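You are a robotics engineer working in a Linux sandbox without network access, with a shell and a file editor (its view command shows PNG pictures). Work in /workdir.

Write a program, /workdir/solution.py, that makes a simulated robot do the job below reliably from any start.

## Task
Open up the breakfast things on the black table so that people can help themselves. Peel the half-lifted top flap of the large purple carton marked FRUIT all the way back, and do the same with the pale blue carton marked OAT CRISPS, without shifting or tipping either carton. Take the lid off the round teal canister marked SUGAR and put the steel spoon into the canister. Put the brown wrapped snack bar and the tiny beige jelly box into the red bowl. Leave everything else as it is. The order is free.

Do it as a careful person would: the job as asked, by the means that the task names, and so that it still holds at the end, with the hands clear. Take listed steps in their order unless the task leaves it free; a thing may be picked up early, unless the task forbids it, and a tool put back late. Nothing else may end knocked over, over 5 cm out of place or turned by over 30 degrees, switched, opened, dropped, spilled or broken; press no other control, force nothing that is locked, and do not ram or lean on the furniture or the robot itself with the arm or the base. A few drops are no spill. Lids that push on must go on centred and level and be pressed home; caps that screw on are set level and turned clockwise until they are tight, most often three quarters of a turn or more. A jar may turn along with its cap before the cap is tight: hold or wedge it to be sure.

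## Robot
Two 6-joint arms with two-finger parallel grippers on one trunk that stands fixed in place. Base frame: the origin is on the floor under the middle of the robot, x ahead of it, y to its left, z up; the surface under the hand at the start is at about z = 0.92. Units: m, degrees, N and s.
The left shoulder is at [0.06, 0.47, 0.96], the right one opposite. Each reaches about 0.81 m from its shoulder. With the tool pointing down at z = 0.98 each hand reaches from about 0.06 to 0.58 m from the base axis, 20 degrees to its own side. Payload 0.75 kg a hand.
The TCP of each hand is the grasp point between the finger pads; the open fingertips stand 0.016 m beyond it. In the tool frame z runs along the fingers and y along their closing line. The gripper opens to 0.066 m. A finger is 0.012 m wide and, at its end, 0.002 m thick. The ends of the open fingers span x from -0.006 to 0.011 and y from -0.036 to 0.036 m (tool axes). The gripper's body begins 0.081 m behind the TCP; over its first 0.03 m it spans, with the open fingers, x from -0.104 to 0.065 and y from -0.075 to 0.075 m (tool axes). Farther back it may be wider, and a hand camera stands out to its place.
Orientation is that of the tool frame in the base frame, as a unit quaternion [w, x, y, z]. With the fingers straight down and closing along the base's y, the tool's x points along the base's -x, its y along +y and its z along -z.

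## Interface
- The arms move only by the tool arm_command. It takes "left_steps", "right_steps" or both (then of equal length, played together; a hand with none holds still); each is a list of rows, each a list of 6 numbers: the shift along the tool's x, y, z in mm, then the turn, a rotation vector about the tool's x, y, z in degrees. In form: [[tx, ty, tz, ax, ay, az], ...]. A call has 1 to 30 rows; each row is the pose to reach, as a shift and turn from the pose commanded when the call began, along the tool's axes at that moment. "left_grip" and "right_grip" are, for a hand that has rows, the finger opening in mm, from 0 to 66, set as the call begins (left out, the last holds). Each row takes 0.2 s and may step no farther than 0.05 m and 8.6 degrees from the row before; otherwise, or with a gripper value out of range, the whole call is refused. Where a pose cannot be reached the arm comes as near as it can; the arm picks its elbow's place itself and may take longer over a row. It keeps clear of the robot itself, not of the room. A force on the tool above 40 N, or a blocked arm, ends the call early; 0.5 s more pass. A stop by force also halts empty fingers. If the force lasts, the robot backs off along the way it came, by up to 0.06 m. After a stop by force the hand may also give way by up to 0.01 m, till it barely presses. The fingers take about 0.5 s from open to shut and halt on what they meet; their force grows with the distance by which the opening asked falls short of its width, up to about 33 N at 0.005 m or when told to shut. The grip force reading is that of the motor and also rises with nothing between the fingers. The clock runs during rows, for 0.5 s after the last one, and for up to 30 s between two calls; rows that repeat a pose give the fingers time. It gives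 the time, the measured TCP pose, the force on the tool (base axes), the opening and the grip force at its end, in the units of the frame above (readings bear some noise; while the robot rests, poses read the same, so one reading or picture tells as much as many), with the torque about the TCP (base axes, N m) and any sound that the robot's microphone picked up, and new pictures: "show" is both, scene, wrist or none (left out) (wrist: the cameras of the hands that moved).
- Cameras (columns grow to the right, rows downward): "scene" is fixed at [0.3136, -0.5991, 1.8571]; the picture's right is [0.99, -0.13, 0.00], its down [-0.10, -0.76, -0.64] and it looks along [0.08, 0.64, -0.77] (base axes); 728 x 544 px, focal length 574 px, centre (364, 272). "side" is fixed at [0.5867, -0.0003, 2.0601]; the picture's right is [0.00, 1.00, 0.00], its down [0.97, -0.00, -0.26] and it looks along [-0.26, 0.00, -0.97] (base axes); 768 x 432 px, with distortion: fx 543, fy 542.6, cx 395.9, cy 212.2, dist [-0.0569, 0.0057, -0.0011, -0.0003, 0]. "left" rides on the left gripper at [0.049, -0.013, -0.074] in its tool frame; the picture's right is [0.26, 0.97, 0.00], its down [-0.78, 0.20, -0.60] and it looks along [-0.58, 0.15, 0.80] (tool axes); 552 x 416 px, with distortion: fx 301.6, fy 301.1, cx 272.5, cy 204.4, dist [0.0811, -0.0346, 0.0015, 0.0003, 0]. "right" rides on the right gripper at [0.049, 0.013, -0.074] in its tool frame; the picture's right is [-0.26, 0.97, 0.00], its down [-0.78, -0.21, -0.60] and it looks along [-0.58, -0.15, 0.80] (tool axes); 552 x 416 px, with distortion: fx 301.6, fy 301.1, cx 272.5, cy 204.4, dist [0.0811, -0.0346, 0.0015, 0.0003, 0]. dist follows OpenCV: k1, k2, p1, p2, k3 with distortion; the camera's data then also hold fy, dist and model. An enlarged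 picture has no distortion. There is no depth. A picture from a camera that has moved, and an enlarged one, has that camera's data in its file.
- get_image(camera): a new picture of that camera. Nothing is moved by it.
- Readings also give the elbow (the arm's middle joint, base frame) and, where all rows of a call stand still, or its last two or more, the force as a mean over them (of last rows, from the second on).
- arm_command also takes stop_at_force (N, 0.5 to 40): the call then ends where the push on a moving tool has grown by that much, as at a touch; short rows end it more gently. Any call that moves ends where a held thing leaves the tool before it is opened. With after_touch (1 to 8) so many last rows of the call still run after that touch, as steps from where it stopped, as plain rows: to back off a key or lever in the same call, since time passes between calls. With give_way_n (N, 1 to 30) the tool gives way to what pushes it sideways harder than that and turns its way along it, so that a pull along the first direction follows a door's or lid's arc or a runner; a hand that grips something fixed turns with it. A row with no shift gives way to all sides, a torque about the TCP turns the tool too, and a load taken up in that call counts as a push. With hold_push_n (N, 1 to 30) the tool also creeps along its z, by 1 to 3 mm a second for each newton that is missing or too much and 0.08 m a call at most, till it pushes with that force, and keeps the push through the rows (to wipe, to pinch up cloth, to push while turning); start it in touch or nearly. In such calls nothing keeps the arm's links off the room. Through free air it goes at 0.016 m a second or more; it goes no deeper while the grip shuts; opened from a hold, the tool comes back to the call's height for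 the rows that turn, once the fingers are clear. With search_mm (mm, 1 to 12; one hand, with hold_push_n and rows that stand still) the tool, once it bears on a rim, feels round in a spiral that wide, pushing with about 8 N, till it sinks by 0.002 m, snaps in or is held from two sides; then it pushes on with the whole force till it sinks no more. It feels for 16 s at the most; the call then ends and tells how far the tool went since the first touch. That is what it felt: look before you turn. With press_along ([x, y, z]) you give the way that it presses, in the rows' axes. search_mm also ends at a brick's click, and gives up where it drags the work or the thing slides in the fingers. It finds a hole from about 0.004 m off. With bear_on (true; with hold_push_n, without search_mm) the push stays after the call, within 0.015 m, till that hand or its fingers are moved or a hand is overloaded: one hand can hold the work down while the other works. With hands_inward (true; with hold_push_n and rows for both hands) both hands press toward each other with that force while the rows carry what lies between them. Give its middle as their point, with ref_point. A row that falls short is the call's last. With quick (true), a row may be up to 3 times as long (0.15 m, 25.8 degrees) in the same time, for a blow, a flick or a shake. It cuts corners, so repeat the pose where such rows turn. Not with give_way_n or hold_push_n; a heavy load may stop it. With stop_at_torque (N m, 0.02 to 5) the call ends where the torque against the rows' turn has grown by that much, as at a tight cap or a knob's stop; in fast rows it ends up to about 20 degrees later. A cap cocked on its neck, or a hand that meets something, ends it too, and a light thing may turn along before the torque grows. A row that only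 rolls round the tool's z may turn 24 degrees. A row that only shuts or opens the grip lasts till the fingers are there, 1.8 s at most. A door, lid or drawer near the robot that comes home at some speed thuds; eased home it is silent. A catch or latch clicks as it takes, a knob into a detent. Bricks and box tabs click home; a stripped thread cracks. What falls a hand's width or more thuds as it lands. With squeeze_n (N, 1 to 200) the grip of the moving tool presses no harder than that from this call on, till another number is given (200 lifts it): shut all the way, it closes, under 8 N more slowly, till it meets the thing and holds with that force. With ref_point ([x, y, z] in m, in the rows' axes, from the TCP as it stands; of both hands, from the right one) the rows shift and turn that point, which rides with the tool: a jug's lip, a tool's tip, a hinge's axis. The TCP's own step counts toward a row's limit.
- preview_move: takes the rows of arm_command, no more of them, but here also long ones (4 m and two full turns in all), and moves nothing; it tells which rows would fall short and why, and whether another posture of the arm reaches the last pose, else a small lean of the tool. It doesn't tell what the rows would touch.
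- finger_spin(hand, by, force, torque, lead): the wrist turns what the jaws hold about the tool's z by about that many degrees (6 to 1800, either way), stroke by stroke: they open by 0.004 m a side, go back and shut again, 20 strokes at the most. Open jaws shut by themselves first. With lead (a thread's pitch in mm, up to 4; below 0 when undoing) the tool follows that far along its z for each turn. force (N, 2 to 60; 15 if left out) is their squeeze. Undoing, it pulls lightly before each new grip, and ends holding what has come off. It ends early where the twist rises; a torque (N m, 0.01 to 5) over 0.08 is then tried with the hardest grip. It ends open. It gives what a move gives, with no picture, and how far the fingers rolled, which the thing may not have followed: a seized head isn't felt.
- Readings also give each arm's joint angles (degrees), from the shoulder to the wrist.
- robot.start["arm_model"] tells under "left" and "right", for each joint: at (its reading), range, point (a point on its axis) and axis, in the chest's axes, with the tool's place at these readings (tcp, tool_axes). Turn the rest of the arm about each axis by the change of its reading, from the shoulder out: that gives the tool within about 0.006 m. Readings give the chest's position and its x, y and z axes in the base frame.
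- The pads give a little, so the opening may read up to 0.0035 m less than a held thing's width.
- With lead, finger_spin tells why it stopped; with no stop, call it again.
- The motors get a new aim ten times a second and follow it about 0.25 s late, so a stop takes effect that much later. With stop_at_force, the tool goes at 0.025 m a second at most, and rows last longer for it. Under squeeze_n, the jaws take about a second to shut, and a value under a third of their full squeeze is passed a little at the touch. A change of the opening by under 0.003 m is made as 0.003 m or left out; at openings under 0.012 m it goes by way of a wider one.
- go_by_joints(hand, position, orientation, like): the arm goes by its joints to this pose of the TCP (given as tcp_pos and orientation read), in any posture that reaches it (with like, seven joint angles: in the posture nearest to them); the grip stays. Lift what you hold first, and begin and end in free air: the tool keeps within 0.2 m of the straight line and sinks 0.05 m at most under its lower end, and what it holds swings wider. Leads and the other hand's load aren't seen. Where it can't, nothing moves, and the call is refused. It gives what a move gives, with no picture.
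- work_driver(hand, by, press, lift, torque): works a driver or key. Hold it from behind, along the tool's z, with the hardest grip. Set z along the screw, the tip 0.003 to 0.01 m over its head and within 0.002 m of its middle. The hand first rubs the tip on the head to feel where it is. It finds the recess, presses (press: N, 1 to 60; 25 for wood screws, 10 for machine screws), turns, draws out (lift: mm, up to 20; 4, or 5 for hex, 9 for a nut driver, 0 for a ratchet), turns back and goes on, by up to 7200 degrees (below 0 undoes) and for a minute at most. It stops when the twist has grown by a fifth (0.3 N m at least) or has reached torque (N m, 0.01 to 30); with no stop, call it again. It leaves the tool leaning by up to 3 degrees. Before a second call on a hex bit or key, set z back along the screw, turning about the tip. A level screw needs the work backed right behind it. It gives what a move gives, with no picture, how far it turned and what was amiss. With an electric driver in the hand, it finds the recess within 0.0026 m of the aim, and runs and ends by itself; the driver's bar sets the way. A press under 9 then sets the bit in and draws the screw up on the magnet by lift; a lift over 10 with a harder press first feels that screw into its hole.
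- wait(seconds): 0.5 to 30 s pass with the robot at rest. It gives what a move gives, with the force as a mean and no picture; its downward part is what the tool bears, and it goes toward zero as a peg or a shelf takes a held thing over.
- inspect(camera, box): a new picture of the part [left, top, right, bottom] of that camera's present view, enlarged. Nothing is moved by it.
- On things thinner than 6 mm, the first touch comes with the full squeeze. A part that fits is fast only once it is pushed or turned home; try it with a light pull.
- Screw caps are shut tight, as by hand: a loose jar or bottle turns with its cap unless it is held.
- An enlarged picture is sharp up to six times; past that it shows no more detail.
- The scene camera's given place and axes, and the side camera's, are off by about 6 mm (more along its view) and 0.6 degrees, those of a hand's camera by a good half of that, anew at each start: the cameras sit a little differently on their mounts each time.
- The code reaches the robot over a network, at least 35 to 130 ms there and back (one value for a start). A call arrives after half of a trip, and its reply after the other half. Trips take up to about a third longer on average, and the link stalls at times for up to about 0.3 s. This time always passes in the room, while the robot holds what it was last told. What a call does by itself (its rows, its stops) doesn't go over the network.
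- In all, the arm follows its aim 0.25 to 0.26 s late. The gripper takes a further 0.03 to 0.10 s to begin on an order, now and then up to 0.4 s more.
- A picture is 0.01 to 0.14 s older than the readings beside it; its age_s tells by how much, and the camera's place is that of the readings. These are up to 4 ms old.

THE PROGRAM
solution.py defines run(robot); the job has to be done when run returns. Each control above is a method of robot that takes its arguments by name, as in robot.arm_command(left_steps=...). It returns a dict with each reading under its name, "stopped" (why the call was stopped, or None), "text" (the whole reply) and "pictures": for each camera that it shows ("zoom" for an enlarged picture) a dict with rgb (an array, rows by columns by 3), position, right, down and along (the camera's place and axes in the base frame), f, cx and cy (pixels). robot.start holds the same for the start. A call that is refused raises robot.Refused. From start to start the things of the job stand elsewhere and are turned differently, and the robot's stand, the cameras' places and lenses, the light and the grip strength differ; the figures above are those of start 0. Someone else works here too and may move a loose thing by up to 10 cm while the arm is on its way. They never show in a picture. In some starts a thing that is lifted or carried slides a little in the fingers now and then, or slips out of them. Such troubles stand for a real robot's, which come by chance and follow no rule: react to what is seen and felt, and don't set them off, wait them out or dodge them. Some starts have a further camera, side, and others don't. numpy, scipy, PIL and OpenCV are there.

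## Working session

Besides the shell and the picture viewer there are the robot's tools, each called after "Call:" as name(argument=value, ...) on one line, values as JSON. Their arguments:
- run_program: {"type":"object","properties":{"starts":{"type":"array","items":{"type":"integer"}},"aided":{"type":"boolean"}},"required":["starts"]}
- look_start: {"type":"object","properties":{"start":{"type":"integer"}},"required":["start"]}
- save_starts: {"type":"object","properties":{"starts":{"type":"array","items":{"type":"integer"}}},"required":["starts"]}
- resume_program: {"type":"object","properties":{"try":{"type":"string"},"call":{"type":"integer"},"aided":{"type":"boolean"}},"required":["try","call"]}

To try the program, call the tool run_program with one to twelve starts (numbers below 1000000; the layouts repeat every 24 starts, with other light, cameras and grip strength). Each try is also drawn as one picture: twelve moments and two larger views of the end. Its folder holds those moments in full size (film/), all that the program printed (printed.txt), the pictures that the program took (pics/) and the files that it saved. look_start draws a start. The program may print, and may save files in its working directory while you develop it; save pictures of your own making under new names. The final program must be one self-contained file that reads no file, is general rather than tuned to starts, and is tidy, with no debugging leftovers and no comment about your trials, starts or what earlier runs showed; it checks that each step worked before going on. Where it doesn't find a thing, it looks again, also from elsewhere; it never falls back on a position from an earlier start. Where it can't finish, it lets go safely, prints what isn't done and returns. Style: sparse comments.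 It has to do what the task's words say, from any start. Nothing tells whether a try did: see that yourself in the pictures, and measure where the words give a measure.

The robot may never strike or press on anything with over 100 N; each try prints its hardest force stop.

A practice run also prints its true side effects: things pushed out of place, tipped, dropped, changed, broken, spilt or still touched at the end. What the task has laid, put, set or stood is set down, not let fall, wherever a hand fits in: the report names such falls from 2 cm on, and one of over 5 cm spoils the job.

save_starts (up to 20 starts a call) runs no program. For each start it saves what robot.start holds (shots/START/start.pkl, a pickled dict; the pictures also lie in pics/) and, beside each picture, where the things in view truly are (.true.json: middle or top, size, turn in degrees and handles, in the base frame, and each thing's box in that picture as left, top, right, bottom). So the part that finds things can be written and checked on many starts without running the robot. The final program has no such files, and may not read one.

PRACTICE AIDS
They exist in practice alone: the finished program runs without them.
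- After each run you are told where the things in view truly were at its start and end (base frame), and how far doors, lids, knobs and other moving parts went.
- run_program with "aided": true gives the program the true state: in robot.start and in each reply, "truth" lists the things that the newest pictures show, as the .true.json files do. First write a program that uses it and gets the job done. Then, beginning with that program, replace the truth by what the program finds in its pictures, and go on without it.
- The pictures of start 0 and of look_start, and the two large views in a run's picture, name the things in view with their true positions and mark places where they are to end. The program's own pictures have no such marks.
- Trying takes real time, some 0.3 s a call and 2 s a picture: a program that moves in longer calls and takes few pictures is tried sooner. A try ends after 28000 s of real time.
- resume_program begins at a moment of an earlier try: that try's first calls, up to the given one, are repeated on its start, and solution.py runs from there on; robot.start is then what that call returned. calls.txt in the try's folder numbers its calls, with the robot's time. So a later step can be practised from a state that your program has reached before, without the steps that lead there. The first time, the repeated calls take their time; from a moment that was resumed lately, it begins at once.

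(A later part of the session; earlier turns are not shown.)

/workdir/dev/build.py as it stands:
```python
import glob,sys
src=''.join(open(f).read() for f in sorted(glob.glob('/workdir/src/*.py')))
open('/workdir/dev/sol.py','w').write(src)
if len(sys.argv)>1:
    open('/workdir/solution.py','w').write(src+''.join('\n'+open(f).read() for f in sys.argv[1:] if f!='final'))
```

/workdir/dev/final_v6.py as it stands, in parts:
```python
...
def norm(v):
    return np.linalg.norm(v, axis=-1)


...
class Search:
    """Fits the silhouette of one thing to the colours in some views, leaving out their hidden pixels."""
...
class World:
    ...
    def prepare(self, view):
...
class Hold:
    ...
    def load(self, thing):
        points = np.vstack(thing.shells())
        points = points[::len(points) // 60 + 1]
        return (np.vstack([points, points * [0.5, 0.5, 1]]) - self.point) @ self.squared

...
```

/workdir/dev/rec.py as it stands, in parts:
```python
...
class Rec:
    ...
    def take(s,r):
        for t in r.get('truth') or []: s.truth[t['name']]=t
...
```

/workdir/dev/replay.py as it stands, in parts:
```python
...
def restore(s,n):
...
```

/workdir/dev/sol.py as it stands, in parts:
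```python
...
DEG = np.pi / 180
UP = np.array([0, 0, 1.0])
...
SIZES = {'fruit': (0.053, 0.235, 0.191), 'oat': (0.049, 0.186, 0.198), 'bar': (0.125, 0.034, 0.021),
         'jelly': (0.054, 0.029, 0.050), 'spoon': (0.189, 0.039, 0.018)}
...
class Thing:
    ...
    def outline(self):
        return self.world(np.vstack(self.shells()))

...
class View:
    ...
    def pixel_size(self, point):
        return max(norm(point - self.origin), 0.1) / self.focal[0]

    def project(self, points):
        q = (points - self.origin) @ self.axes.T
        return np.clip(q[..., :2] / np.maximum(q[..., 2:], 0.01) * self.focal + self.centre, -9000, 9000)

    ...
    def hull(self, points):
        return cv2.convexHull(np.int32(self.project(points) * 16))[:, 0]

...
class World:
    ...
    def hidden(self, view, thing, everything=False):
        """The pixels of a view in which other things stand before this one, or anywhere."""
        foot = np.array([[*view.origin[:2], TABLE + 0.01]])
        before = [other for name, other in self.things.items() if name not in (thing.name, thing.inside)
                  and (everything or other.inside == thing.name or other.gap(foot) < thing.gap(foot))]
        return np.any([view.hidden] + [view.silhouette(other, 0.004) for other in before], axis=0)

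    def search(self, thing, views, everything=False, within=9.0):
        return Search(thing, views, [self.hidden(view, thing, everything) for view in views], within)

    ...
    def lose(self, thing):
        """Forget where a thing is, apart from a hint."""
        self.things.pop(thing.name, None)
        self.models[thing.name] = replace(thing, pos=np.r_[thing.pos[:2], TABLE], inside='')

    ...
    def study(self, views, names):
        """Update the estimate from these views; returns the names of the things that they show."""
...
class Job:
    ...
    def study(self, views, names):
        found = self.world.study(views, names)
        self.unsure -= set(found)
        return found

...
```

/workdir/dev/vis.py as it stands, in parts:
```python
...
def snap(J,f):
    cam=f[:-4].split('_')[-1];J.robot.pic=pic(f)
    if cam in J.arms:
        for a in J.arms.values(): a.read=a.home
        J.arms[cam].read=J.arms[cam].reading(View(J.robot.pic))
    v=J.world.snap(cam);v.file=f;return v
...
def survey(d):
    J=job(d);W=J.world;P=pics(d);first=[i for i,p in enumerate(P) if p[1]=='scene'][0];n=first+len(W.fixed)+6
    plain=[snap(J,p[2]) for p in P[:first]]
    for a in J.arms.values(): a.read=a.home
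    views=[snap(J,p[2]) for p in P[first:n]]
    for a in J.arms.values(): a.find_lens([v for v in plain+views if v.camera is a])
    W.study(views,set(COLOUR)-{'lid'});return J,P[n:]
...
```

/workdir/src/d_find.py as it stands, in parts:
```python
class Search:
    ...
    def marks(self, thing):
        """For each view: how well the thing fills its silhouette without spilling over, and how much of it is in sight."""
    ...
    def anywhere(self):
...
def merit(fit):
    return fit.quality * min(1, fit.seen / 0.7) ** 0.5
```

```bash
cd /workdir; cat src/b_things.py src/d_find.py
```

```text
# ---------------------------------------------------------------- the things

CARTONS = ('fruit', 'oat')
SIZES = {'fruit': (0.053, 0.235, 0.191), 'oat': (0.049, 0.186, 0.198), 'bar': (0.125, 0.034, 0.021),
         'jelly': (0.054, 0.029, 0.050), 'spoon': (0.189, 0.039, 0.018)}
FLAP_AJAR, FLAP_OPEN = 40 * DEG, 170 * DEG
# Round things as radius against height; the spoon as height and half width along its length.
PROFILES = {'canister': np.array([(0, 0), (0.053, 0), (0.053, 0.135)]),
            'lid': np.array([(0.0555, 0), (0.0555, 0.015), (0.048, 0.0205), (0.025, 0.025), (0, 0.0265)]),
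            'bowl': np.array([(0, 0), (0.03, 0), (0.042, 0.005), (0.0585, 0.02), (0.0685, 0.04), (0.0755, 0.047), (0.0755, 0.05)])}
KNOB = np.array([(0.005, 0.032), (0.0105, 0.037), (0.0105, 0.041), (0.008, 0.044)])
LID_SEAT = 0.121
SPOON = np.array([(-0.094, 0.002, 0.0055), (-0.07, 0.003, 0.0055), (-0.026, 0.008, 0.004), (0.025, 0.016, 0.0025)])
SHAPES = {name: lathe(profile) for name, profile in PROFILES.items()}
SHAPES.update(
    knob=lathe(KNOB, 16), rim=lathe([(0.0517, 0.135)]),
    belly=lathe(PROFILES['bowl'][:-2]), lip=lathe(PROFILES['bowl'][-2:]),
    scoop=lathe([(1, 0.012), (0.5, 0.002)], 16) * [0.031, 0.0195, 1] + [0.0635, 0, 0],
    stem=np.array([(x, side * half, z) for x, z, half in SPOON for side in (-1, 1)]),
    bar=np.vstack([block(0.084, 0.024, 0.021), block(0.09, 0.034, 0.011) + UP * 0.005, block(0.125, 0.03, 0) + UP * 0.0105]))
COLOUR = {'bowl': 'red', 'canister': 'teal', 'fruit': 'purple', 'oat': 'pale blue', 'lid': 'teal',
          'bar': 'brown', 'jelly': 'beige', 'spoon': 'steel'}


@dataclass
class Thing:
    """A thing with the middle of its foot at pos. A carton's flap is hinged along its +x side."""
    name: str
    pos: np.ndarray
    yaw: float = 0.0
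    size: tuple = ()
    flap: float = FLAP_AJAR
    covered: bool = True
    with_spoon: bool = False
    inside: str = ''
    quality: float = 0.0
    seen: float = 0.0

    def world(self, points):
        return np.asarray(points) @ rot(2, self.yaw).T + self.pos

    def local(self, points):
        return (points - self.pos) @ rot(2, self.yaw)

    def shifted(self, change):
        x, y, yaw, flap = change
        return replace(self, pos=self.pos + [x, y, 0], yaw=self.yaw + yaw, flap=self.flap + flap)

    def near(self, other):
        return norm(self.pos - other.pos) < 0.012 and abs(wrap(self.yaw - other.yaw)) < 10 * DEG and self.size == other.size

    def flap_section(self):
        """Hinge, free edge and edge of the tuck tab, as x and z."""
        width, _, height = self.size
        angles = self.flap - np.array([0, 105 * DEG])
        parts = np.c_[-np.cos(angles), np.sin(angles)] * [[width], [0.0135]]
        return np.cumsum([(width / 2 - 0.0005, height), *parts], axis=0)

    def shells(self):
        """Convex pieces that together give the thing's outline."""
        if self.name in CARTONS:
            halves = self.size[1] / 2 - np.array([0.001, 0.001, 0.007])
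            flap = [(x, side * half, z) for (x, z), half in zip(self.flap_section(), halves) for side in (-1, 1)]
            return [block(*self.size), np.array(flap)]
        if self.name == 'jelly':
            return [block(*self.size)]
        if self.name == 'canister' and self.covered:
            return [SHAPES['canister'], SHAPES['lid'] + UP * LID_SEAT]
        pieces = {'bowl': ('belly', 'lip'), 'spoon': ('scoop', 'stem')}
        return [SHAPES[piece] for piece in pieces.get(self.name, [self.name])]

    def details(self, eye):
        """Outlines that show inside the thing's own from this point of its frame."""
        if self.name in CARTONS and eye[0] < -0.06:
            return [block(*self.size)[:4]]
        if self.name == 'canister':
            return [SHAPES['knob'] + UP * LID_SEAT if self.covered else SHAPES['rim']]
        return [SHAPES['knob']] * (self.name == 'lid')

    def outline(self):
        return self.world(np.vstack(self.shells()))

    def patches(self):
        """Convex patches of colour as (points, colour, weight); a weight of -1 cuts a hole."""
        colour = COLOUR[self.name]
        if self.name == 'spoon':
            return [(self.world(shell), colour, weight) for shell, weight in zip(self.shells(), (1, 2))]
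        if self.name in CARTONS and self.flap > 2 * FLAP_AJAR:
            body = self.world(block(*self.size))
            return [(body, colour, 1), (body[1::2], colour, -1)]
        patches = [(self.outline(), colour, 1)]
        if self.name == 'canister' and not self.covered:
            patches.append((self.world(SHAPES['rim']), colour, -1))
        if self.name == 'lid':
            patches.append((self.world(SHAPES['knob']), 'brown', 3))
        return patches

    def gap(self, points):
        """Distance from each point to the thing."""
        x, y, z = self.local(points).T
        if self.name in PROFILES:
            section = np.c_[np.hypot(x, y), z]
            gap = line_gap(section, PROFILES[self.name]) - 0.002
            if self.with_spoon:
                gap = np.minimum(gap, line_gap(section, np.array([(0, 0.17), (0.06, 0.17), (0.04, 0.135)])) - 0.02)
            if self.name == 'canister' and self.covered:
                gap = np.minimum(gap, replace(self, name='lid', pos=self.pos + UP * LID_SEAT).gap(points))
            return np.minimum(gap, norm(section - [0, 0.036]) - 0.011) if self.name == 'lid' else gap
        beyond = np.c_[abs(x), abs(y), z] - np.multiply(self.size, [0.5, 0.5, 1])
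        gap = norm(np.maximum(beyond, 0)) + np.minimum(beyond.max(1), 0)
        if self.name in CARTONS:
            gap = np.minimum(gap, np.hypot(line_gap(np.c_[x, z], self.flap_section()), np.maximum(beyond[:, 1], 0)))
        return gap


class Search:
    """Fits the silhouette of one thing to the colours in some views, leaving out their hidden pixels."""

    def __init__(self, thing, views, hidden, within=9.0):
        self.thing, self.views, self.hidden, self.within = thing, views, hidden, within
        self.colour = COLOUR[thing.name]
        self.weights = [{colour: view.evidence(colour) * ~mask for _, colour, _ in thing.patches()}
                        for view, mask in zip(views, hidden)]
        self.turns = thing.name in ('bar', 'jelly', 'spoon')

    def at(self, x):
        return replace(self.thing, pos=np.array([x[0], x[1], self.thing.pos[2]]), yaw=x[2] if self.turns else self.thing.yaw)

    def allowed(self, pos, margin=0.0):
        return in_work_area(pos, margin) & (norm(pos[..., :2] - self.thing.pos[:2]) < self.within + margin)

    def score(self, x):
        thing = self.at(x)
        return sum(weight * view.total(weights[colour], points) * view.pixel_size(thing.pos) ** 1.5
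                   for points, colour, weight in thing.patches() for view, weights in zip(self.views, self.weights))

    def refine(self, pos, yaw, levels=4):
        n = 3 if self.turns else 2
        return climb(self.score, [pos[0], pos[1], yaw][:n], [0.008, 0.008, 0.12][:n], levels)

    def marks(self, thing):
        """For each view: how well the thing fills its silhouette without spilling over, and how much of it is in sight."""
        patches = [(points, weight) for points, colour, weight in thing.patches() if colour == self.colour]
        marks = np.zeros((len(self.views), 2))
        for mark, view, weights, hidden in zip(marks, self.views, self.weights, self.hidden):
            inside, core, wider = np.zeros((3, *view.shape), bool)
            area = 0
            for points, weight in patches:
                inside = inside | view.region(points) if weight > 0 else inside & ~view.region(points)
                core |= view.region(points, 0.005)
                wider |= view.region(points, 0.014)
                area += np.clip(weight, -0.75, 1) * cv2.contourArea(view.hull(points)) / 256  # a thin border round a hole counts little
            seen, rim = inside & ~hidden, wider & ~core & ~hidden
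            if seen.sum() > 40 and rim.sum() > 10:
                fill = np.clip(weights[self.colour][seen] * 0.8 + 0.4, 0, 1).mean()
                spill = np.clip(weights[self.colour][rim] * 1.4 - 0.4, 0, 1).mean()
                mark[:] = fill - spill, np.clip(seen.sum() / max(area, 1), min(seen.sum() / 5000, 0.3), 1)
                if thing.name == 'spoon':
                    ridge = max(view.ridge(thing.world([(-0.088, y, 0.002), (0.01, y, 0.013)]), hidden) for y in (-0.002, 0, 0.002))
                    mark[0] += 0.15 * np.clip(ridge - 0.8, -1.8, 0.7)
        return marks

    def judge(self, x):
        thing = self.at(x)
        quality, share = self.marks(thing).T
        weight = share ** 2 / [view.pixel_size(thing.pos) for view in self.views]
        return replace(thing, quality=quality @ weight / max(weight.sum(), 1e-9), seen=share.max())

    def gain(self, fit):
        """How much better a fit is than the thing's known place, in the views that show both. Losses count double."""
        old, new = self.marks(self.thing), self.marks(fit)
        weight = np.minimum(old, new)[:, 1] ** 2 / [view.pixel_size(fit.pos) for view in self.views]
        change = (new - old)[:, 0]
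        return np.minimum(change, 2 * change) @ weight / max(weight.sum(), 1e-9)

    def blob_seeds(self, view, weight):
        mask = cv2.morphologyEx(np.uint8(weight > 0.9), cv2.MORPH_OPEN, np.ones((2, 2)))
        _, _, stats, middles = cv2.connectedComponentsWithStats(cv2.morphologyEx(mask, cv2.MORPH_CLOSE, np.ones((5, 5))))
        height = (TABLE + self.thing.outline()[:, 2].max()) / 2
        found = []
        for k in 1 + np.argsort(-stats[1:, cv2.CC_STAT_AREA])[:30]:
            pos = view.on_plane(middles[k], height)
            if stats[k, cv2.CC_STAT_AREA] * view.pixel_size(pos) ** 2 > 2.5e-4 and self.allowed(pos, 0.05):
                found.append(pos)
        return [(pos, yaw * DEG) for pos in found[:5] for yaw in ((0, 60, 120) if self.turns else (0,))]

    def spoon_seeds(self, cell=0.002):
        """Matched filter on the table plane: contrast along the spoon and none beside it."""
        plane = table_grid(cell, 0.1) + UP * 0.008
        flat = sum(view.sample(weights[self.colour], view.project(plane)) * (view.depth(plane) > 0.02)
                   for view, weights in zip(self.views, self.weights))
        found = []
        for yaw in np.arange(0, 360, 6) * DEG:
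            kernel = np.zeros((121, 121), np.float32)
            for points, _, weight in replace(self.thing, pos=np.zeros(3), yaw=yaw).patches():
                hull = cv2.convexHull(np.int32((points[:, 1::-1] / cell + 60) * 16))
                kernel += weight * cv2.fillConvexPoly(np.zeros(kernel.shape, np.uint8), hull, 1, shift=4)
            gap = ndimage.distance_transform_edt(kernel == 0)
            beside = (gap > 2) & (gap < 7)
            response = cv2.filter2D(flat, -1, kernel / kernel.sum() - beside / np.float32(beside.sum()))
            response[~self.allowed(plane)] = -9
            k = np.unravel_index(response.argmax(), response.shape)
            found.append((response[k], plane[k], yaw))
        return [seed[1:] for seed in sorted(found, key=lambda seed: -seed[0])[:8]]

    def nearby(self):
        return self.judge(self.refine(self.thing.pos, self.thing.yaw)[0])

    def anywhere(self):
        if self.thing.name == 'spoon':
            seeds = self.spoon_seeds()
        else:
            seeds = [seed for view, weights in zip(self.views, self.weights) for seed in self.blob_seeds(view, weights[self.colour])]
        seeds = sorted(seeds, key=lambda seed: -self.score([*seed[0][:2], seed[1]]))[:24]
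        distinct = []
        for x, _ in sorted((self.refine(*seed, 2) for seed in seeds), key=lambda fit: -fit[1]):
            if self.allowed(x) and all(norm(x[:2] - other[:2]) > 0.03 for other in distinct):
                distinct.append(x)
        fits = [self.judge(self.refine(x, x[-1])[0]) for x in distinct[:4]]
        return max(fits, key=merit, default=replace(self.thing, quality=0, seen=0))


def merit(fit):
    return fit.quality * min(1, fit.seen / 0.7) ** 0.5
```

```bash
cd /workdir; cat src/a_head.py src/c_view.py; cat dev/t_loc.py; cat dev/rec.py
```

```text
"""Open two cartons and the sugar canister, put the spoon in it, fill the red bowl."""
from copy import copy
from dataclasses import dataclass, replace
from itertools import product

import cv2
import numpy as np
from scipy import ndimage
from scipy.spatial.transform import Rotation

DEG = np.pi / 180
UP = np.array([0, 0, 1.0])
TABLE = 0.92
WORK_AREA = np.array([[0.24, -0.56], [0.78, 0.52]])


# ---------------------------------------------------------------- geometry

def rot(axis, angle):
    c, s = np.cos(angle), np.sin(angle)
    i, j = (axis + 1) % 3, (axis + 2) % 3
    m = np.eye(3)
    m[i, i], m[i, j], m[j, i], m[j, j] = c, -s, s, c
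    return m


def turn(vector):
    return Rotation.from_rotvec(vector).as_matrix()


def turn_vector(matrix):
    return Rotation.from_matrix(matrix).as_rotvec()


def norm(v):
    return np.linalg.norm(v, axis=-1)


def wrap(angle, period=2 * np.pi):
    return (angle + period / 2) % period - period / 2


def lathe(profile, n=32):
    a = np.linspace(0, 2 * np.pi, n, endpoint=False)
    return np.vstack([np.c_[r * np.cos(a), r * np.sin(a), np.full(n, z)] for r, z in profile])


def block(dx, dy, dz):
    return np.array(list(product((-dx / 2, dx / 2), (-dy / 2, dy / 2), (0, dz))))


def line_gap(points, corners):
    """Distance from each point to a line through these corners."""
    start, along = corners[:-1], np.diff(corners, axis=0)
    offset = points[:, None] - start
    share = np.clip((offset * along).sum(2) / (along ** 2).sum(1), 0, 1)
    return norm(offset - share[..., None] * along).min(1)


def in_work_area(pos, margin=0.0):
    return ((pos[..., :2] > WORK_AREA[0] - margin) & (pos[..., :2] < WORK_AREA[1] + margin)).all(-1)


def table_grid(cell, margin):
    (x0, y0), (x1, y1) = WORK_AREA + [[-margin], [margin]]
    y, x = np.meshgrid(np.arange(y0, y1, cell), np.arange(x0, x1, cell))
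    return np.stack([x, y, np.full_like(x, TABLE)], -1)


def climb(score, start, steps, levels=5):
    """Pattern search for a maximum."""
    x, steps = np.array(start, float), np.diag(steps)
    best = score(x)
    for _ in range(levels):
        for _ in range(20):
            before = best
            for step in (*steps, *-steps):
                value = score(x + step)
                if value > best:
                    x, best = x + step, value
            if best == before:
                break
        steps = steps / 2
    return x, best


def cheapest(options, extra):
    """Of (cost, item) pairs the item, or None, for which cost + extra(item) is least, and that sum."""
    best, total = None, np.inf
    for cost, item in sorted(options, key=lambda option: option[0]):
        if cost >= total:
            break
        cost += extra(item)
        if cost < total:
            best, total = item, cost
    return best, total


def squeeze_cost(gap, least, plenty=0.025):
    return np.inf if gap < least else max(0, plenty - gap) * 30


# ---------------------------------------------------------------- pictures

# Hue range in degrees, saturation range, and least brightness as a multiple of the table's.
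COLOURS = {'purple': (245, 300, 0.17, 1, 0.4), 'pale blue': (165, 225, 0.1, 0.38, 1.1),
           'teal': (165, 200, 0.38, 1, 0.5), 'red': (-15, 11, 0.3, 1, 0.6), 'brown': (12, 42, 0.28, 1, 0.6),
           'beige': (12, 55, 0.1, 0.42, 1.5), 'tan': (12, 55, 0.13, 0.42, 0.7)}
TABLE_TOP, TABLE_COLOUR = block(0.74, 1.1, 0) + [0.62, -0.1, TABLE], np.array([68, 65, 61.0])


class View:
    """A picture without distortion, with its camera and its colour classes."""

    def __init__(self, picture):
        self.origin = np.array(picture['position'], float)
        self.axes = np.array([picture['right'], picture['down'], picture['along']], float)
        self.focal = np.array([picture['f'], picture.get('fy', picture['f'])])
        self.centre = np.array([picture['cx'], picture['cy']])
        rgb = np.asarray(picture['rgb'], np.float32)
        self.shape = rgb.shape[:2]
        self.hidden = np.zeros(self.shape, bool)
        if picture.get('dist') is not None:
            k = np.vstack([np.c_[np.diag(self.focal), self.centre], UP])
            maps = cv2.initUndistortRectifyMap(k, np.array(picture['dist'], float), None, k, self.shape[::-1], cv2.CV_32FC1)
            self.hidden = cv2.remap(np.ones(self.shape, np.float32), *maps, cv2.INTER_LINEAR) < 0.99
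            rgb = cv2.remap(rgb, *maps, cv2.INTER_LINEAR, borderMode=cv2.BORDER_REPLICATE)
        self.rgb = cv2.GaussianBlur(rgb, (0, 0), 0.7)
        self.tone = np.sqrt(self.rgb)
        self.masks = {}

    def depth(self, points):
        return (points - self.origin) @ self.axes[2]

    def pixel_size(self, point):
        return max(norm(point - self.origin), 0.1) / self.focal[0]

    def project(self, points):
        q = (points - self.origin) @ self.axes.T
        return np.clip(q[..., :2] / np.maximum(q[..., 2:], 0.01) * self.focal + self.centre, -9000, 9000)

    def on_plane(self, pixel, z):
        ray = np.append((np.asarray(pixel) - self.centre) / self.focal, 1) @ self.axes
        return self.origin + ray * (z - self.origin[2]) / min(ray[2], -1e-3)

    def sample(self, image, pixels, outside=0):
        u, v = (np.atleast_2d(pixels[..., k]).astype(np.float32) for k in (0, 1))
        return cv2.remap(np.asarray(image, np.float32), u, v, cv2.INTER_LINEAR, borderValue=(outside,) * 3)

    def hull(self, points):
        return cv2.convexHull(np.int32(self.project(points) * 16))[:, 0]

    def region(self, points, grow=0.0):
        """Mask of the convex hull of the points, grown by a length in metres."""
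        mask = np.zeros(self.shape, np.uint8)
        if self.depth(points).max() > 0.02:
            hull = self.hull(points)
            cv2.fillConvexPoly(mask, hull, 1, shift=4)
            if grow:
                cv2.polylines(mask, [hull], True, 1, int(2 * grow / self.pixel_size(points.mean(0))) + 1, shift=4)
        return mask > 0

    def silhouette(self, thing, grow=0.0):
        return np.any([self.region(thing.world(shell), grow) for shell in thing.shells()], axis=0)

    def total(self, image, points):
        hull = self.hull(points)
        low = np.clip(hull.min(0) // 16, 0, self.shape[::-1])
        high = np.clip(hull.max(0) // 16 + 2, 0, self.shape[::-1])
        if (high <= low).any() or self.depth(points[0]) < 0.02:
            return 0.0
        mask = np.zeros((high - low)[::-1], np.uint8)
        cv2.fillConvexPoly(mask, np.int32(hull - low * 16), 1, shift=4)
        return float((image[low[1]:high[1], low[0]:high[0]] * mask).sum())

    def hide_balls(self, centres, radii):
        mask = self.hidden.astype(np.uint8)
        for pixel, depth, radius in zip(self.project(centres), self.depth(centres), radii):
            if depth > 0.05:
                cv2.circle(mask, tuple(np.int32(pixel)), int(radius * self.focal[0] / depth), 1, -1)
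        self.hidden = mask > 0

    def table_colour(self, guess, leeway):
        """The colour of the table top, from the dark pixels on it whose tint is near that of a guess."""
        pixels = self.rgb[self.region(TABLE_TOP) & ~self.hidden]
        pixels = pixels[((pixels / guess).min(1) > (1 - leeway) * (pixels / guess).max(1)) & (pixels.max(1) < 125)]
        return np.median(pixels, 0) if len(pixels) > 3000 else guess

    def classify(self, cast):
        """Balance the colours on the table top and sort the pixels into classes."""
        self.table, grey = self.region(TABLE_TOP), self.table_colour(cast, 0.2)
        glare = np.clip((self.rgb.max(2, keepdims=True) - 225) / 25, 0, 1)
        gain = grey.mean() / grey * (1 - glare) + glare
        self.balanced = np.float32(self.rgb * gain / np.clip(grey.mean(), 55, 75))
        hue, sat, val = cv2.split(cv2.cvtColor(self.balanced, cv2.COLOR_RGB2HSV))
        for name, (h0, h1, s0, s1, v0) in COLOURS.items():
            self.masks[name] = ((hue - h0) % 360 < h1 - h0) & (sat > s0) & (sat <= s1) & (val > v0)
        self.masks['beige'] |= (sat < 0.2) & (val > 2.4) & (~self.masks['pale blue'] | (self.rgb[..., 0] > self.rgb[..., 2]))
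        self.masks['bare'] = (sat * np.minimum(val, 1) < 0.13) & (val < 2.1)

    def contrast(self):
        """How far each pixel departs from its surroundings, where 1 is a clear departure."""
        if 'contrast' not in self.masks:
            shrink = min(1, (self.origin[2] - TABLE) * 1.1 / self.focal[0] / 0.0025)
            small = cv2.resize(np.uint8(np.clip(self.balanced * 60, 0, 255)), None, fx=shrink, fy=shrink, interpolation=cv2.INTER_AREA)
            around = cv2.resize(cv2.medianBlur(small, 23), self.shape[::-1]) / np.float32(60)
            change = np.log((self.balanced + 0.3) / (around + 0.3))
            light = change.mean(2)
            self.masks['contrast'] = np.maximum(light / 0.2, -light / 0.35) + norm(change - light[..., None]) / 0.12
        return self.masks['contrast']

    def evidence(self, colour):
        """Per pixel: +1 for a thing of this colour, -1 against it."""
        if colour == 'steel':
            return np.minimum(self.contrast(), 1) * 2 - 1
        weight = np.where(self.masks['bare'], -1, -0.3).astype(np.float32)
        if colour in ('purple', 'pale blue'):
            weight[self.masks['beige'] | self.masks['brown']] = 0.3
        if colour == 'pale blue':
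            weight[self.masks['purple'] | self.masks['teal']] = -0.6
        if colour == 'beige':
            weight[self.masks['tan']], weight[self.masks['red']] = 0.15, -1
        weight[self.masks[colour]] = 1
        if colour == 'pale blue':
            weight[~self.table & self.masks[colour]] = 0.2
        return weight

    def edges(self, pixels, normals, reach):
        """The offset along each normal to the clearest edge nearby, and whether there is one."""
        steps = np.arange(-reach - 0.75, reach + 0.8, 0.25)
        lines = pixels[:, None] + normals[:, None] * steps[:, None]
        tangents = normals[:, None, ::-1] * [1, -1]
        profile = sum(self.sample(self.tone, lines + k * tangents) for k in (-2, 0, 2)) / 3
        slope, steps = norm(profile[:, 6:] - profile[:, :-6]), steps[3:-3]
        k = (np.minimum(slope, 1 + slope / 4) * np.exp(-0.5 * (steps / reach) ** 2)).argmax(1)
        return steps[k], (slope.max(1) > 0.3) & (abs(steps[k]) < reach)

    def crease(self, ends, hidden):
        """How clear an edge runs between two points, in the part that is in sight."""
        line = self.project(np.linspace(*ends, 40))
        across = (line[-1] - line[0])[::-1] * [1, -1] / max(norm(line[-1] - line[0]), 1)
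        steps = np.r_[-1:1:5j] * max(1, 0.002 / self.pixel_size(ends.mean(0)))
        near, far = (self.sample(self.tone, line + (steps[:, None, None] + side) * across) for side in (-1, 1))
        seen = self.sample(hidden, line, 1)[0] < 0.5
        return (norm((near - far)[:, seen].sum(1)).max() * seen.sum()) ** 0.5 / len(line)

    def ridge(self, ends, hidden):
        """How clearly a thin bar between two points stands out from a ground that is alike on both its sides."""
        line = self.project(np.linspace(*ends, 24))
        along = line[-1] - line[0]
        across = along[::-1] * [0.009, -0.009] / max(norm(along), 1) / self.pixel_size(ends.mean(0))
        strips = np.array([line - across, line, line + across])
        seen = self.sample(hidden, strips, 1).max(0) < 0.5
        if seen.sum() < 7 or seen.mean() * norm(along) < 20:
            return 0.0
        left, middle, right = self.sample(self.tone, strips[:, seen])
        return np.median(np.minimum(norm(middle - left), norm(middle - right)) - norm(left - right))

    def contour(self, thing, hidden):
        """Points on the thing's visible outlines, as a mix of its corners, and their normals in the picture."""
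        shells = [thing.world(shell) for shell in thing.shells()]
        pieces = shells + [thing.world(detail) for detail in thing.details(thing.local(self.origin))]
        corners = np.vstack(pieces)
        mixes, normals, first = [np.zeros((0, len(corners)))], [np.zeros((0, 2))], 0
        for number, piece in enumerate(pieces):
            first += len(piece)
            if self.depth(piece).min() < 0.02:
                continue
            order = cv2.convexHull(np.float32(self.project(piece)), returnPoints=False)[:, 0] + first - len(piece)
            after = np.roll(order, -1)
            sides = self.project(corners[after]) - self.project(corners[order])
            length = np.r_[0, np.cumsum(norm(sides))]
            at = np.arange(2, length[-1], max(5, length[-1] / 200))
            k = np.searchsorted(length, at) - 1
            share = (at - length[k]) / norm(sides)[k]
            mix = np.zeros((len(at), len(corners)))
            mix[range(len(at)), order[k]], mix[range(len(at)), after[k]] = 1 - share, share
            normal = sides[k, ::-1] * [1, -1] / norm(sides)[k, None]
            covered = hidden
            if number < len(shells):
                covered = np.any([hidden] + [self.region(other) for other in shells if other is not piece], axis=0)
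            if len(at):
                pixels = self.project(mix @ corners)
                free = self.sample(covered, pixels + 3 * normal, 1)[0] + self.sample(hidden, pixels - 3 * normal, 1)[0] < 0.1
                mixes.append(mix[free])
                normals.append(normal[free])
        return np.vstack(mixes), np.vstack(normals)
"""t_loc.py RUN:n name -> what locate sees"""
import sys;sys.path.insert(0,'/workdir/dev')
from replay import *
import replay
for a in sys.argv[2:]:
  d,ns=a.split(':');replay.rdir=lambda s:'runs/'+d;name=sys.argv[1]
  for n in ns.split(','):
    J,views,names,truth=restore(0,int(n));W=J.world
    for v in views: W.prepare(v)
    k=W.things[name];S=W.search(k,views);still=S.judge([*k.pos[:2],k.yaw]);fit=S.nearby();T=truth[TN.get(name,name)]
    e=lambda t:'%s/%.0f q%.2f'%(np.round((t.pos[:2]-T['centre'][:2])*1000),wrap(t.yaw/DEG-T['yaw'],180),t.quality)
    print(n,'still',e(still),S.marks(k).round(2).tolist(),'fit',e(fit),S.marks(fit).round(2).tolist());f=W.study(views,names);print('   after',f,e(W.things[name]))
import pickle,time,copy as _cp
class Rec:
    """dev wrapper: logs calls, truth, and World state before each study"""
    def __init__(s,robot):
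        s._r=robot;s.start=robot.start;s.Refused=robot.Refused;s.f=open('dev.txt','w');s.truth={};s.n=0;s.take(robot.start)
    def take(s,r):
        for t in r.get('truth') or []: s.truth[t['name']]=t
    def say(s,*a): print(*a,file=s.f,flush=True)
    def __getattr__(s,m):
        def call(**kw):
            r=getattr(s._r,m)(**kw);s.n+=1;s.take(r);s.last=r
            with open('calls.pkl','ab') as f: pickle.dump((m,kw,{k:v for k,v in r.items() if k not in('pictures',)}),f)
            if m=='get_image': s.pic=r['pictures'][kw['camera']];s.say('#%d pic %s'%(s.n,kw['camera']))
            elif m=='arm_command':
                h='left' if 'left_steps' in kw else 'right'
                s.say('#%d t%.0f %s rows%d end%s grip%s -> tcp%s F%s op%.4f gf%.0f %s %s'%(s.n,r['time_s'],h[0],len(kw[h+'_steps']),np.round(kw[h+'_steps'][-1],1).tolist(),kw.get(h+'_grip'),np.round(r[h+'_tcp_pos'],4).tolist(),np.round(r[h+'_force']).tolist(),r[h+'_opening'],r[h+'_grasp_force'],r['stopped'] or '',[l for l in r['text'].split('\n') if 'sound' in l or 'heard' in l] or ''))
            return r
        return call
TN={'fruit':'pastry box flap','oat':'oat cereal box flap','canister':'canister','bowl':'bowl','bar':'snack bar','jelly':'jelly box','spoon':'spoon','lid':'lid'}
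def _err(R,W,names):
    out=[]
    for n in names:
        t=W.things.get(n);T=R.truth.get(TN[n])
        if t is None or T is None: out.append(n+'?');continue
        if n in CARTONS:
            c=np.array(T['pivot'])-[t.size[0]/2,0,0];out.append('%s %d,%d/%.0f fl%.0f(%.0f) piv%s'%(n,*np.round((t.pos-c)[:2]*1000),t.yaw/DEG,t.flap/DEG,T['now'],T['pivot']))
        else: out.append('%s %d,%d/%.0f'%(n,*np.round((t.pos[:2]-T['centre'][:2])*1000),wrap(t.yaw/DEG-T['yaw'],360 if n=='spoon' else 180) if t.size else 0))
    return ' | '.join(out)
def _hook():
    snap0,study0,sb0=World.snap,World.study,Setback.__init__
    def snap(W,name):
        v=snap0(W,name);v.raw=(name,{**W.robot.pic},{h:(a.read,a.opening,a.load) for h,a in W.arms.items()});return v
    def study(W,views,names,*a,**k):
        R=W.robot
        state=dict(things={n:vars(t) for n,t in W.things.items()},cov=W.cov,pending=W.pending,aligned=W.aligned,err={n:c.error for n,c in W.cameras.items()},lens={n:c.error[12:] for n,c in W.arms.items()})
        pickle.dump((state,[v.raw for v in views],list(names),R.truth),open('study_%03d.pkl'%R.n,'wb'))
        t0=time.process_time();f=study0(W,views,names,*a,**k)
        R.say('  study%d %s found %s :: %s cpu%.1f'%(R.n,list(names),f,_err(R,W,[n for n in COLOUR if n in names]),time.process_time()-t0));return f
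    World.snap,World.study=snap,study
_hook()
def dev(robot):
    R=Rec(robot);pickle.dump(robot.start,open('start.pkl','wb'));return R
```

```bash
cd /workdir; cat dev/replay.py; cat > dev/t167.py <<'E'
import sys;sys.path.insert(0,'/workdir/dev')
from vis import *
d='runs/044_start167'
J,P=survey(d);W=J.world
print({k:(t.pos.round(3),round(t.yaw/DEG)) for k,t in W.things.items()})
F={n:f for n,c,f in P}
W.lose(W.things['jelly']);W.lose(W.things['bar'])
for ns in ([99,100,101],):
    vs=[snap(J,F[n]) for n in ns];print(W.study(vs,['bar','bowl']),W.things.get('bar'))
for ns in ([160,161,162],[164,165,167,169,171,175,177,179],[449,450,451]):
    vs=[snap(J,F[n]) for n in ns];W.study(vs,['bowl','canister'])
    last=W.models['jelly']
    model=replace(last,pos=W.things['bowl'].pos+UP*0.016,inside='bowl')
    for size in (SIZES['jelly'],tuple(np.take(SIZES['jelly'],[0,2,1]))):
      for ev in (True,False):
        S=W.search(replace(model,size=size),vs,ev,0.055);f=S.anywhere();print(ns,size,ev,f.pos.round(3),round(f.yaw/DEG),'q %.2f seen %.2f merit %.2f'%(f.quality,f.seen,merit(f)),S.marks(f).round(2).tolist())
    ims=[]
    for v in vs:
        if v.camera.name in('right','side','scene'):
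            c=v.project(W.things['bowl'].pos+UP*.03).astype(int);r=int(0.1/v.pixel_size(W.things['bowl'].pos))
            im=np.uint8(v.rgb[...,::-1]).copy();m=im.copy();m[v.masks['tan']]=(255,0,0);m[v.masks['beige']]=(0,255,0);m[v.masks['brown']]=(0,255,255);m[v.masks['red']]=(0,0,255);m[W.hidden(v,model,True)]//=3
            cv2.polylines(im,[v.hull(f.outline())],True,(0,255,0),1,shift=4)
            cr=lambda a:cv2.resize(cv2.getRectSubPix(a,(2*r,2*r),tuple(map(float,c))),(260,260))
            ims.append(np.vstack([cr(im),cr(m)]))
    cv2.imwrite('view/j%d.png'%ns[0],np.hstack(ims))
E
python3 dev/build.py; OMP_NUM_THREADS=1 python3 dev/t167.py
```

```text
from wv import *
import glob
class Fake:
    def get_image(s,camera): return dict(pictures={camera:s.pic})
def rdir(s): return sorted(glob.glob(f'/workdir/runs/*_start{s}'))[-1]
def studies(s): return sorted(int(f.split('_')[-1][:-4]) for f in glob.glob(rdir(s)+'/study_*.pkl'))
def restore(s,n):
    d=rdir(s);r=Fake();r.start=pickle.load(open(d+'/start.pkl','rb'));J=Job(r);W=J.world
    st,raws,names,truth=pickle.load(open(d+'/study_%03d.pkl'%n,'rb'))
    W.things.update({k:Thing(**{a:b for a,b in v.items() if a in Thing.__dataclass_fields__}) for k,v in st['things'].items()});W.aligned=st['aligned']
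    keep=np.arange(len(W.cov)) if len(W.cov)==len(st['cov']) else np.r_[0:9,15:24,30:len(W.cov)]
    W.cov[np.ix_(keep,keep)],W.pending[keep]=st['cov'],st['pending']
    for k,c in W.cameras.items(): c.error[:len(st['err'][k])]=st['err'][k]
    for k,a in W.arms.items(): a.error[12:]=st['lens'][k]
    views=[]
    for name,pic,arms in raws:
        r.pic=pic
        for h,(rd,op,ld) in arms.items(): W.arms[h].read,W.arms[h].opening,W.arms[h].load=rd,op,ld
        views.append(W.snap(name))
    return J,views,names,truth
if __name__=='__main__':
    ims=[];lab=[]
    for a in sys.argv[3:]:
        s,ns=a.split(':') if ':' in a else (a,None)
        for n in ([int(x) for x in ns.split(',')] if ns else studies(s)[1:]):
            J,views,names,truth=restore(s,n);f=J.world.study(views,names)
            for v in views: ims.append(show(v,[J.things[k] for k in names if k in J.things]));lab.append(f'{s}:{n} {f}')
    mont(ims,'view/m.png',int(sys.argv[1]),float(sys.argv[2]),lab)
{'bowl': (array([ 0.36, -0.13,  0.92]), -9), 'canister': (array([0.39, 0.04, 0.92]), 4), 'fruit': (array([0.55, 0.1 , 0.92]), 0), 'oat': (array([ 0.55, -0.15,  0.92]), 0), 'bar': (array([ 0.32, -0.38,  0.92]), 90), 'jelly': (array([ 0.59, -0.31,  0.92]), 173), 'spoon': (array([0.37, 0.17, 0.92]), 23)}
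['bowl', 'bar'] Thing(name='bar', pos=array([ 0.35, -0.14,  0.95]), yaw=np.float64(0.9200944122637369), size=(0.125, 0.034, 0.021), flap=np.float64(0.6981317007977318), covered=True, with_spoon=False, inside='bowl', quality=np.float64(0.6132051500889463), seen=np.float64(1.0))
[160, 161, 162] (0.054, 0.029, 0.05) True [ 0.34 -0.13  0.94] 39 q 0.81 seen 0.38 merit 0.60 [[0.83, 0.38], [0.59, 0.25], [1.0, 0.27]]
[160, 161, 162] (0.054, 0.029, 0.05) False [ 0.34 -0.13  0.94] 35 q 0.76 seen 1.00 merit 0.76 [[0.86, 0.34], [0.63, 0.22], [0.74, 1.0]]
[160, 161, 162] (np.float64(0.054), np.float64(0.05), np.float64(0.029)) True [ 0.35 -0.13  0.94] 41 q 0.80 seen 0.31 merit 0.53 [[0.92, 0.28], [0.39, 0.12], [0.63, 0.31]]
[160, 161, 162] (np.float64(0.054), np.float64(0.05), np.float64(0.029)) False [ 0.35 -0.13  0.94] 37 q 0.68 seen 1.00 merit 0.68 [[0.85, 0.22], [0.48, 0.12], [0.66, 1.0]]
[164, 165, 167, 169, 171, 175, 177, 179] (0.054, 0.029, 0.05) True [ 0.34 -0.13  0.94] 31 q 0.72 seen 0.32 merit 0.48 [[0.59, 0.21], [0.91, 0.17], [0.0, 0.0], [0.05, 0.19], [0.32, 0.17], [0.74, 0.29], [0.86, 0.32], [0.95, 0.21]]
[164, 165, 167, 169, 171, 175, 177, 179] (0.054, 0.029, 0.05) False [ 0.34 -0.13  0.94] 39 q 0.71 seen 1.00 merit 0.71 [[0.62, 0.22], [0.73, 1.0], [0.0, 0.0], [0.06, 0.19], [0.37, 0.16], [0.77, 0.34], [0.74, 0.37], [0.79, 0.25]]
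[164, 165, 167, 169, 171, 175, 177, 179] (np.float64(0.054), np.float64(0.05), np.float64(0.029)) True [ 0.35 -0.13  0.94] 45 q 0.64 seen 0.32 merit 0.43 [[0.47, 0.11], [0.77, 0.27], [0.0, 0.0], [0.13, 0.26], [0.47, 0.2], [0.67, 0.32], [0.91, 0.22], [0.97, 0.15]]
[164, 165, 167, 169, 171, 175, 177, 179] (np.float64(0.054), np.float64(0.05), np.float64(0.029)) False [ 0.35 -0.13  0.94] 41 q 0.64 seen 1.00 merit 0.64 [[0.51, 0.12], [0.66, 1.0], [0.0, 0.0], [0.1, 0.26], [0.47, 0.2], [0.71, 0.29], [0.79, 0.21], [0.84, 0.13]]
[449, 450, 451] (0.054, 0.029, 0.05) True [ 0.34 -0.12  0.94] 38 q 0.76 seen 0.30 merit 0.50 [[0.77, 0.26], [0.37, 0.21], [0.99, 0.3]]
[449, 450, 451] (0.054, 0.029, 0.05) False [ 0.34 -0.13  0.94] 39 q 0.78 seen 1.00 merit 0.78 [[0.7, 0.28], [0.28, 0.24], [0.83, 1.0]]
[449, 450, 451] (np.float64(0.054), np.float64(0.05), np.float64(0.029)) True [ 0.34 -0.14  0.94] 37 q 0.67 seen 0.25 merit 0.40 [[0.62, 0.25], [0.19, 0.12], [0.93, 0.25]]
[449, 450, 451] (np.float64(0.054), np.float64(0.05), np.float64(0.029)) False [ 0.35 -0.14  0.94] 37 q 0.69 seen 1.00 merit 0.69 [[0.67, 0.23], [0.18, 0.12], [0.7, 1.0]]
```

```bash
cd /workdir; cat dev/e11.py dev/e9.py; cat dev/ed.py; cat dev/t_reg.py; ls runs | cut -d_ -f1 | uniq -c | tr '\n' ' '; for r in runs/*; do ls $r/study_*.pkl >/dev/null 2>&1 && echo $r; done | cut -d/ -f2 | cut -d_ -f1 | uniq -c | tr '\n' ' '; df -h /workdir | tail -1
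```

```text
import random
def run(robot):
    """dev: each thing is let fall once on its way; no side camera"""
    R=dev(robot);R.start={**R.start,'pictures':{k:v for k,v in R.start['pictures'].items() if k!='side'}};pickle.dump(R.start,open('start.pkl','wb'))
    J=Job(R);left={n:random.choice((2,3,3,4)) for n in GOALS};play=Arm.play
    def dropping(arm,*a,**k):
        if J.held and arm.load is not None:
            n=J.held[0].name;left[n]-=1
            if left[n]==-1:
                for g in(66,0): arm.note(R.arm_command(**{arm.name+'_steps':[[0]*6]*4,arm.name+'_grip':g,'squeeze_n':200}))
                raise Setback('TEST DROP '+n+' from '+str(np.round(arm.pose[0],2)))
        return play(arm,*a,**k)
    Arm.play=dropping
    J.run()
def run(robot):
    Job(dev(robot)).run()
def sub(f,a,b,n=1):
    f='/workdir/src/'+f+'.py';s=open(f).read();assert a in s,(f,a[:60]);open(f,'w').write(s.replace(a,b,n))
def between(f,a,b,new):
    f='/workdir/src/'+f+'.py';s=open(f).read();i=s.index(a);j=s.index(b,i) if b else len(s);open(f,'w').write(s[:i]+new+s[j:])
"""locate() of two builds on all logged studies: prints where they differ. t_reg.py OLD NEW GLOB"""
import sys,types,glob,pickle,numpy as np
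TN={'fruit':'pastry box flap','oat':'oat cereal box flap','canister':'canister','bowl':'bowl','bar':'snack bar','jelly':'jelly box','spoon':'spoon','lid':'lid'}
def mod(p,n):
    m=types.ModuleType(n);sys.modules[n]=m;exec(compile(open(p).read(),p,'exec'),m.__dict__);return m
M=[mod(sys.argv[1],'old_'),mod(sys.argv[2],'new_')]
class Fake:
    def get_image(s,camera): return dict(pictures={camera:s.pic})
def one(d):
    r=Fake();r.start=pickle.load(open(d+'/start.pkl','rb'));out=[];cnt=0
    if len(r.start.get('pictures') or ())<4: return 0,[]
    Js=[m.Job(r) for m in M]
    for f in sorted(glob.glob(d+'/study_*.pkl')):
        st,raws,names,truth=pickle.load(open(f,'rb'));res=[]
        if len(st['cov'])!=len(Js[0].world.cov) or len(st['aligned'])<3: continue
        for m,J in zip(M,Js):
            W=J.world;W.things.clear();W.things.update({k:m.Thing(**{a:b for a,b in v.items() if a in m.Thing.__dataclass_fields__}) for k,v in st['things'].items()});W.aligned=st['aligned']
            W.cov,W.pending=st['cov'].copy(),st['pending'].copy()
            for k,c in W.cameras.items(): c.error=st['err'][k].copy()
            views=[]
            for name,pic,arms in raws:
                r.pic=pic
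                for h,(rd,op,ld) in arms.items(): W.arms[h].read,W.arms[h].opening,W.arms[h].load=rd,op,ld
                views.append(W.snap(name));W.prepare(views[-1])
            res.append({n:(bool(W.locate(n,views)),W.things.get(n)) for n in m.COLOUR if n in names and n in W.things})
        for n in res[0]:
            cnt+=1;(fa,a),(fb,b)=res[0][n],res[1][n]
            if fa!=fb or np.linalg.norm(a.pos-b.pos)>.003:
                T=truth.get(TN[n]);c=(np.array(T['pivot'])-[a.size[0]/2,0,0] if 'pivot' in T else np.array(T['centre']))[:2] if T else 0
                out.append('%s:%s %s old %s %.0f new %s %.0f'%(d[5:],f[-7:-4],n,fa,np.linalg.norm(a.pos[:2]-c)*1e3,fb,np.linalg.norm(b.pos[:2]-c)*1e3))
    return cnt,out
if __name__=='__main__':
    from multiprocessing import Pool
    D=[d for g in sys.argv[3:] for d in sorted(glob.glob('runs/'+g)) if glob.glob(d+'/study_*.pkl')];tot=0
    for c,o in Pool(2).imap(one,D):
        tot+=c
        for l in o: print(l,flush=True)
    print(len(D),'runs',tot,'locates')
      1 003       1 004       3 005       1 006       6 007      12 008       2 009       2 010       1 011       1 012       1 013       2 014       1 015       6 016       4 017       1 018       1 019       5 020       6 021       8 022       8 023       4 024       4 025       1 026       1 027      12 028       2 029       2 030       4 031       6 032       4 033       6 034      12 035       3 036       2 037      12 038      12 039      12 040       2 041      12 042       6 043      12 044       2 009       2 010       1 011       2 014       1 015       6 016       4 017       5 020       6 021       8 022       8 023       4 024       4 025       1 026       1 027       2 029       2 030       4 031       6 032       4 033       6 034       3 036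       2 041      12 042 /dev/vda        252G   20G   63G  24% /
```

```bash
cd /workdir
cat > dev/t_inb.py <<'E'
"""merit of 'jelly in the bowl' with several masks, against the truth"""
import sys;sys.path.insert(0,'/workdir/dev')
from replay import *
import replay
def one(d):
    out=[];replay.rdir=lambda s:d
    try:
        if len(pickle.load(open(d+'/start.pkl','rb')).get('pictures') or ())<3: return []
    except Exception: return []
    for f in sorted(glob.glob(d+'/study_*.pkl')):
        n=int(f[-7:-4]);st,raws,names,truth=pickle.load(open(f,'rb'))
        if 'bar' not in st['things'] or not st['things']['bar'].get('inside') or not set(names)&{'jelly','bar','bowl'} or len(st['aligned'])<3: continue
        if 'jelly box' not in truth or not any(r[0] in('left','right') for r in raws): continue
        try: J,views,names,truth=restore(0,n)
        except Exception as e: continue
        W=J.world
        for v in views: W.prepare(v)
        T=np.array(truth['jelly box']['centre']);B=np.array(truth['bowl']['centre']);isin=norm((T-B)[:2])<.05 and T[2]<.985
        if any(l is not None for r in raws for _,_,l in r[2].values()): continue
        W.things.pop('jelly',None)
        model=replace(W.models['jelly'],pos=W.things['bowl'].pos+UP*.016,inside='bowl');res=[]
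        old=[W.hidden(v,model,True) for v in views];bar=W.things.pop('bar');free=[W.hidden(v,model,True) for v in views]
        for masks in (old,free,[a&~v.masks['beige']|b for a,b,v in zip(old,free,views)]):
            sizes=[SIZES['jelly'],tuple(np.take(SIZES['jelly'],[0,2,1]))]
            fit=max((Search(replace(model,size=s),views,masks,.055).anywhere() for s in sizes),key=lambda f:merit(f)+.08*(f.size==sizes[0]))
            res.append((round(float(merit(fit)),2),round(float(fit.seen),2)))
        out.append((d[5:],n,bool(isin),len(views),res))
    return out
if __name__=='__main__':
    from multiprocessing import Pool
    D=[d for g in sys.argv[1:] for d in sorted(glob.glob('runs/'+g)) if glob.glob(d+'/study_*.pkl')]
    R=sum(Pool(2).map(one,D,1),[]);pickle.dump(R,open('/tmp/inb.pkl','wb'))
    for isin in (True,False):
        r=[x for x in R if x[2]==isin];print(isin,len(r))
        for k in range(3):
            m=np.array([x[4][k] for x in r]);print('  mask',k,'accepted',((m[:,0]>.6)&(m[:,1]>.45)).sum(),np.percentile(m[:,0],[0,2,10,50,90,98,100]).round(2))
E
OMP_NUM_THREADS=1 timeout 570 python3 dev/t_inb.py '02[1-9]_*' '03*' '04*'
```

```text
True 39
  mask 0 accepted 31 [0.23 0.4  0.54 0.77 0.88 0.91 0.93]
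  mask 1 accepted 11 [0.38 0.43 0.5  0.58 0.66 0.79 0.81]
  mask 2 accepted 29 [0.44 0.51 0.57 0.64 0.71 0.78 0.78]
False 135
  mask 0 accepted 0 [-0.02 -0.    0.    0.    0.15  0.21  0.27]
  mask 1 accepted 15 [0.24 0.27 0.31 0.47 0.62 0.68 0.72]
  mask 2 accepted 112 [0.35 0.44 0.51 0.74 0.87 0.93 0.97]
```

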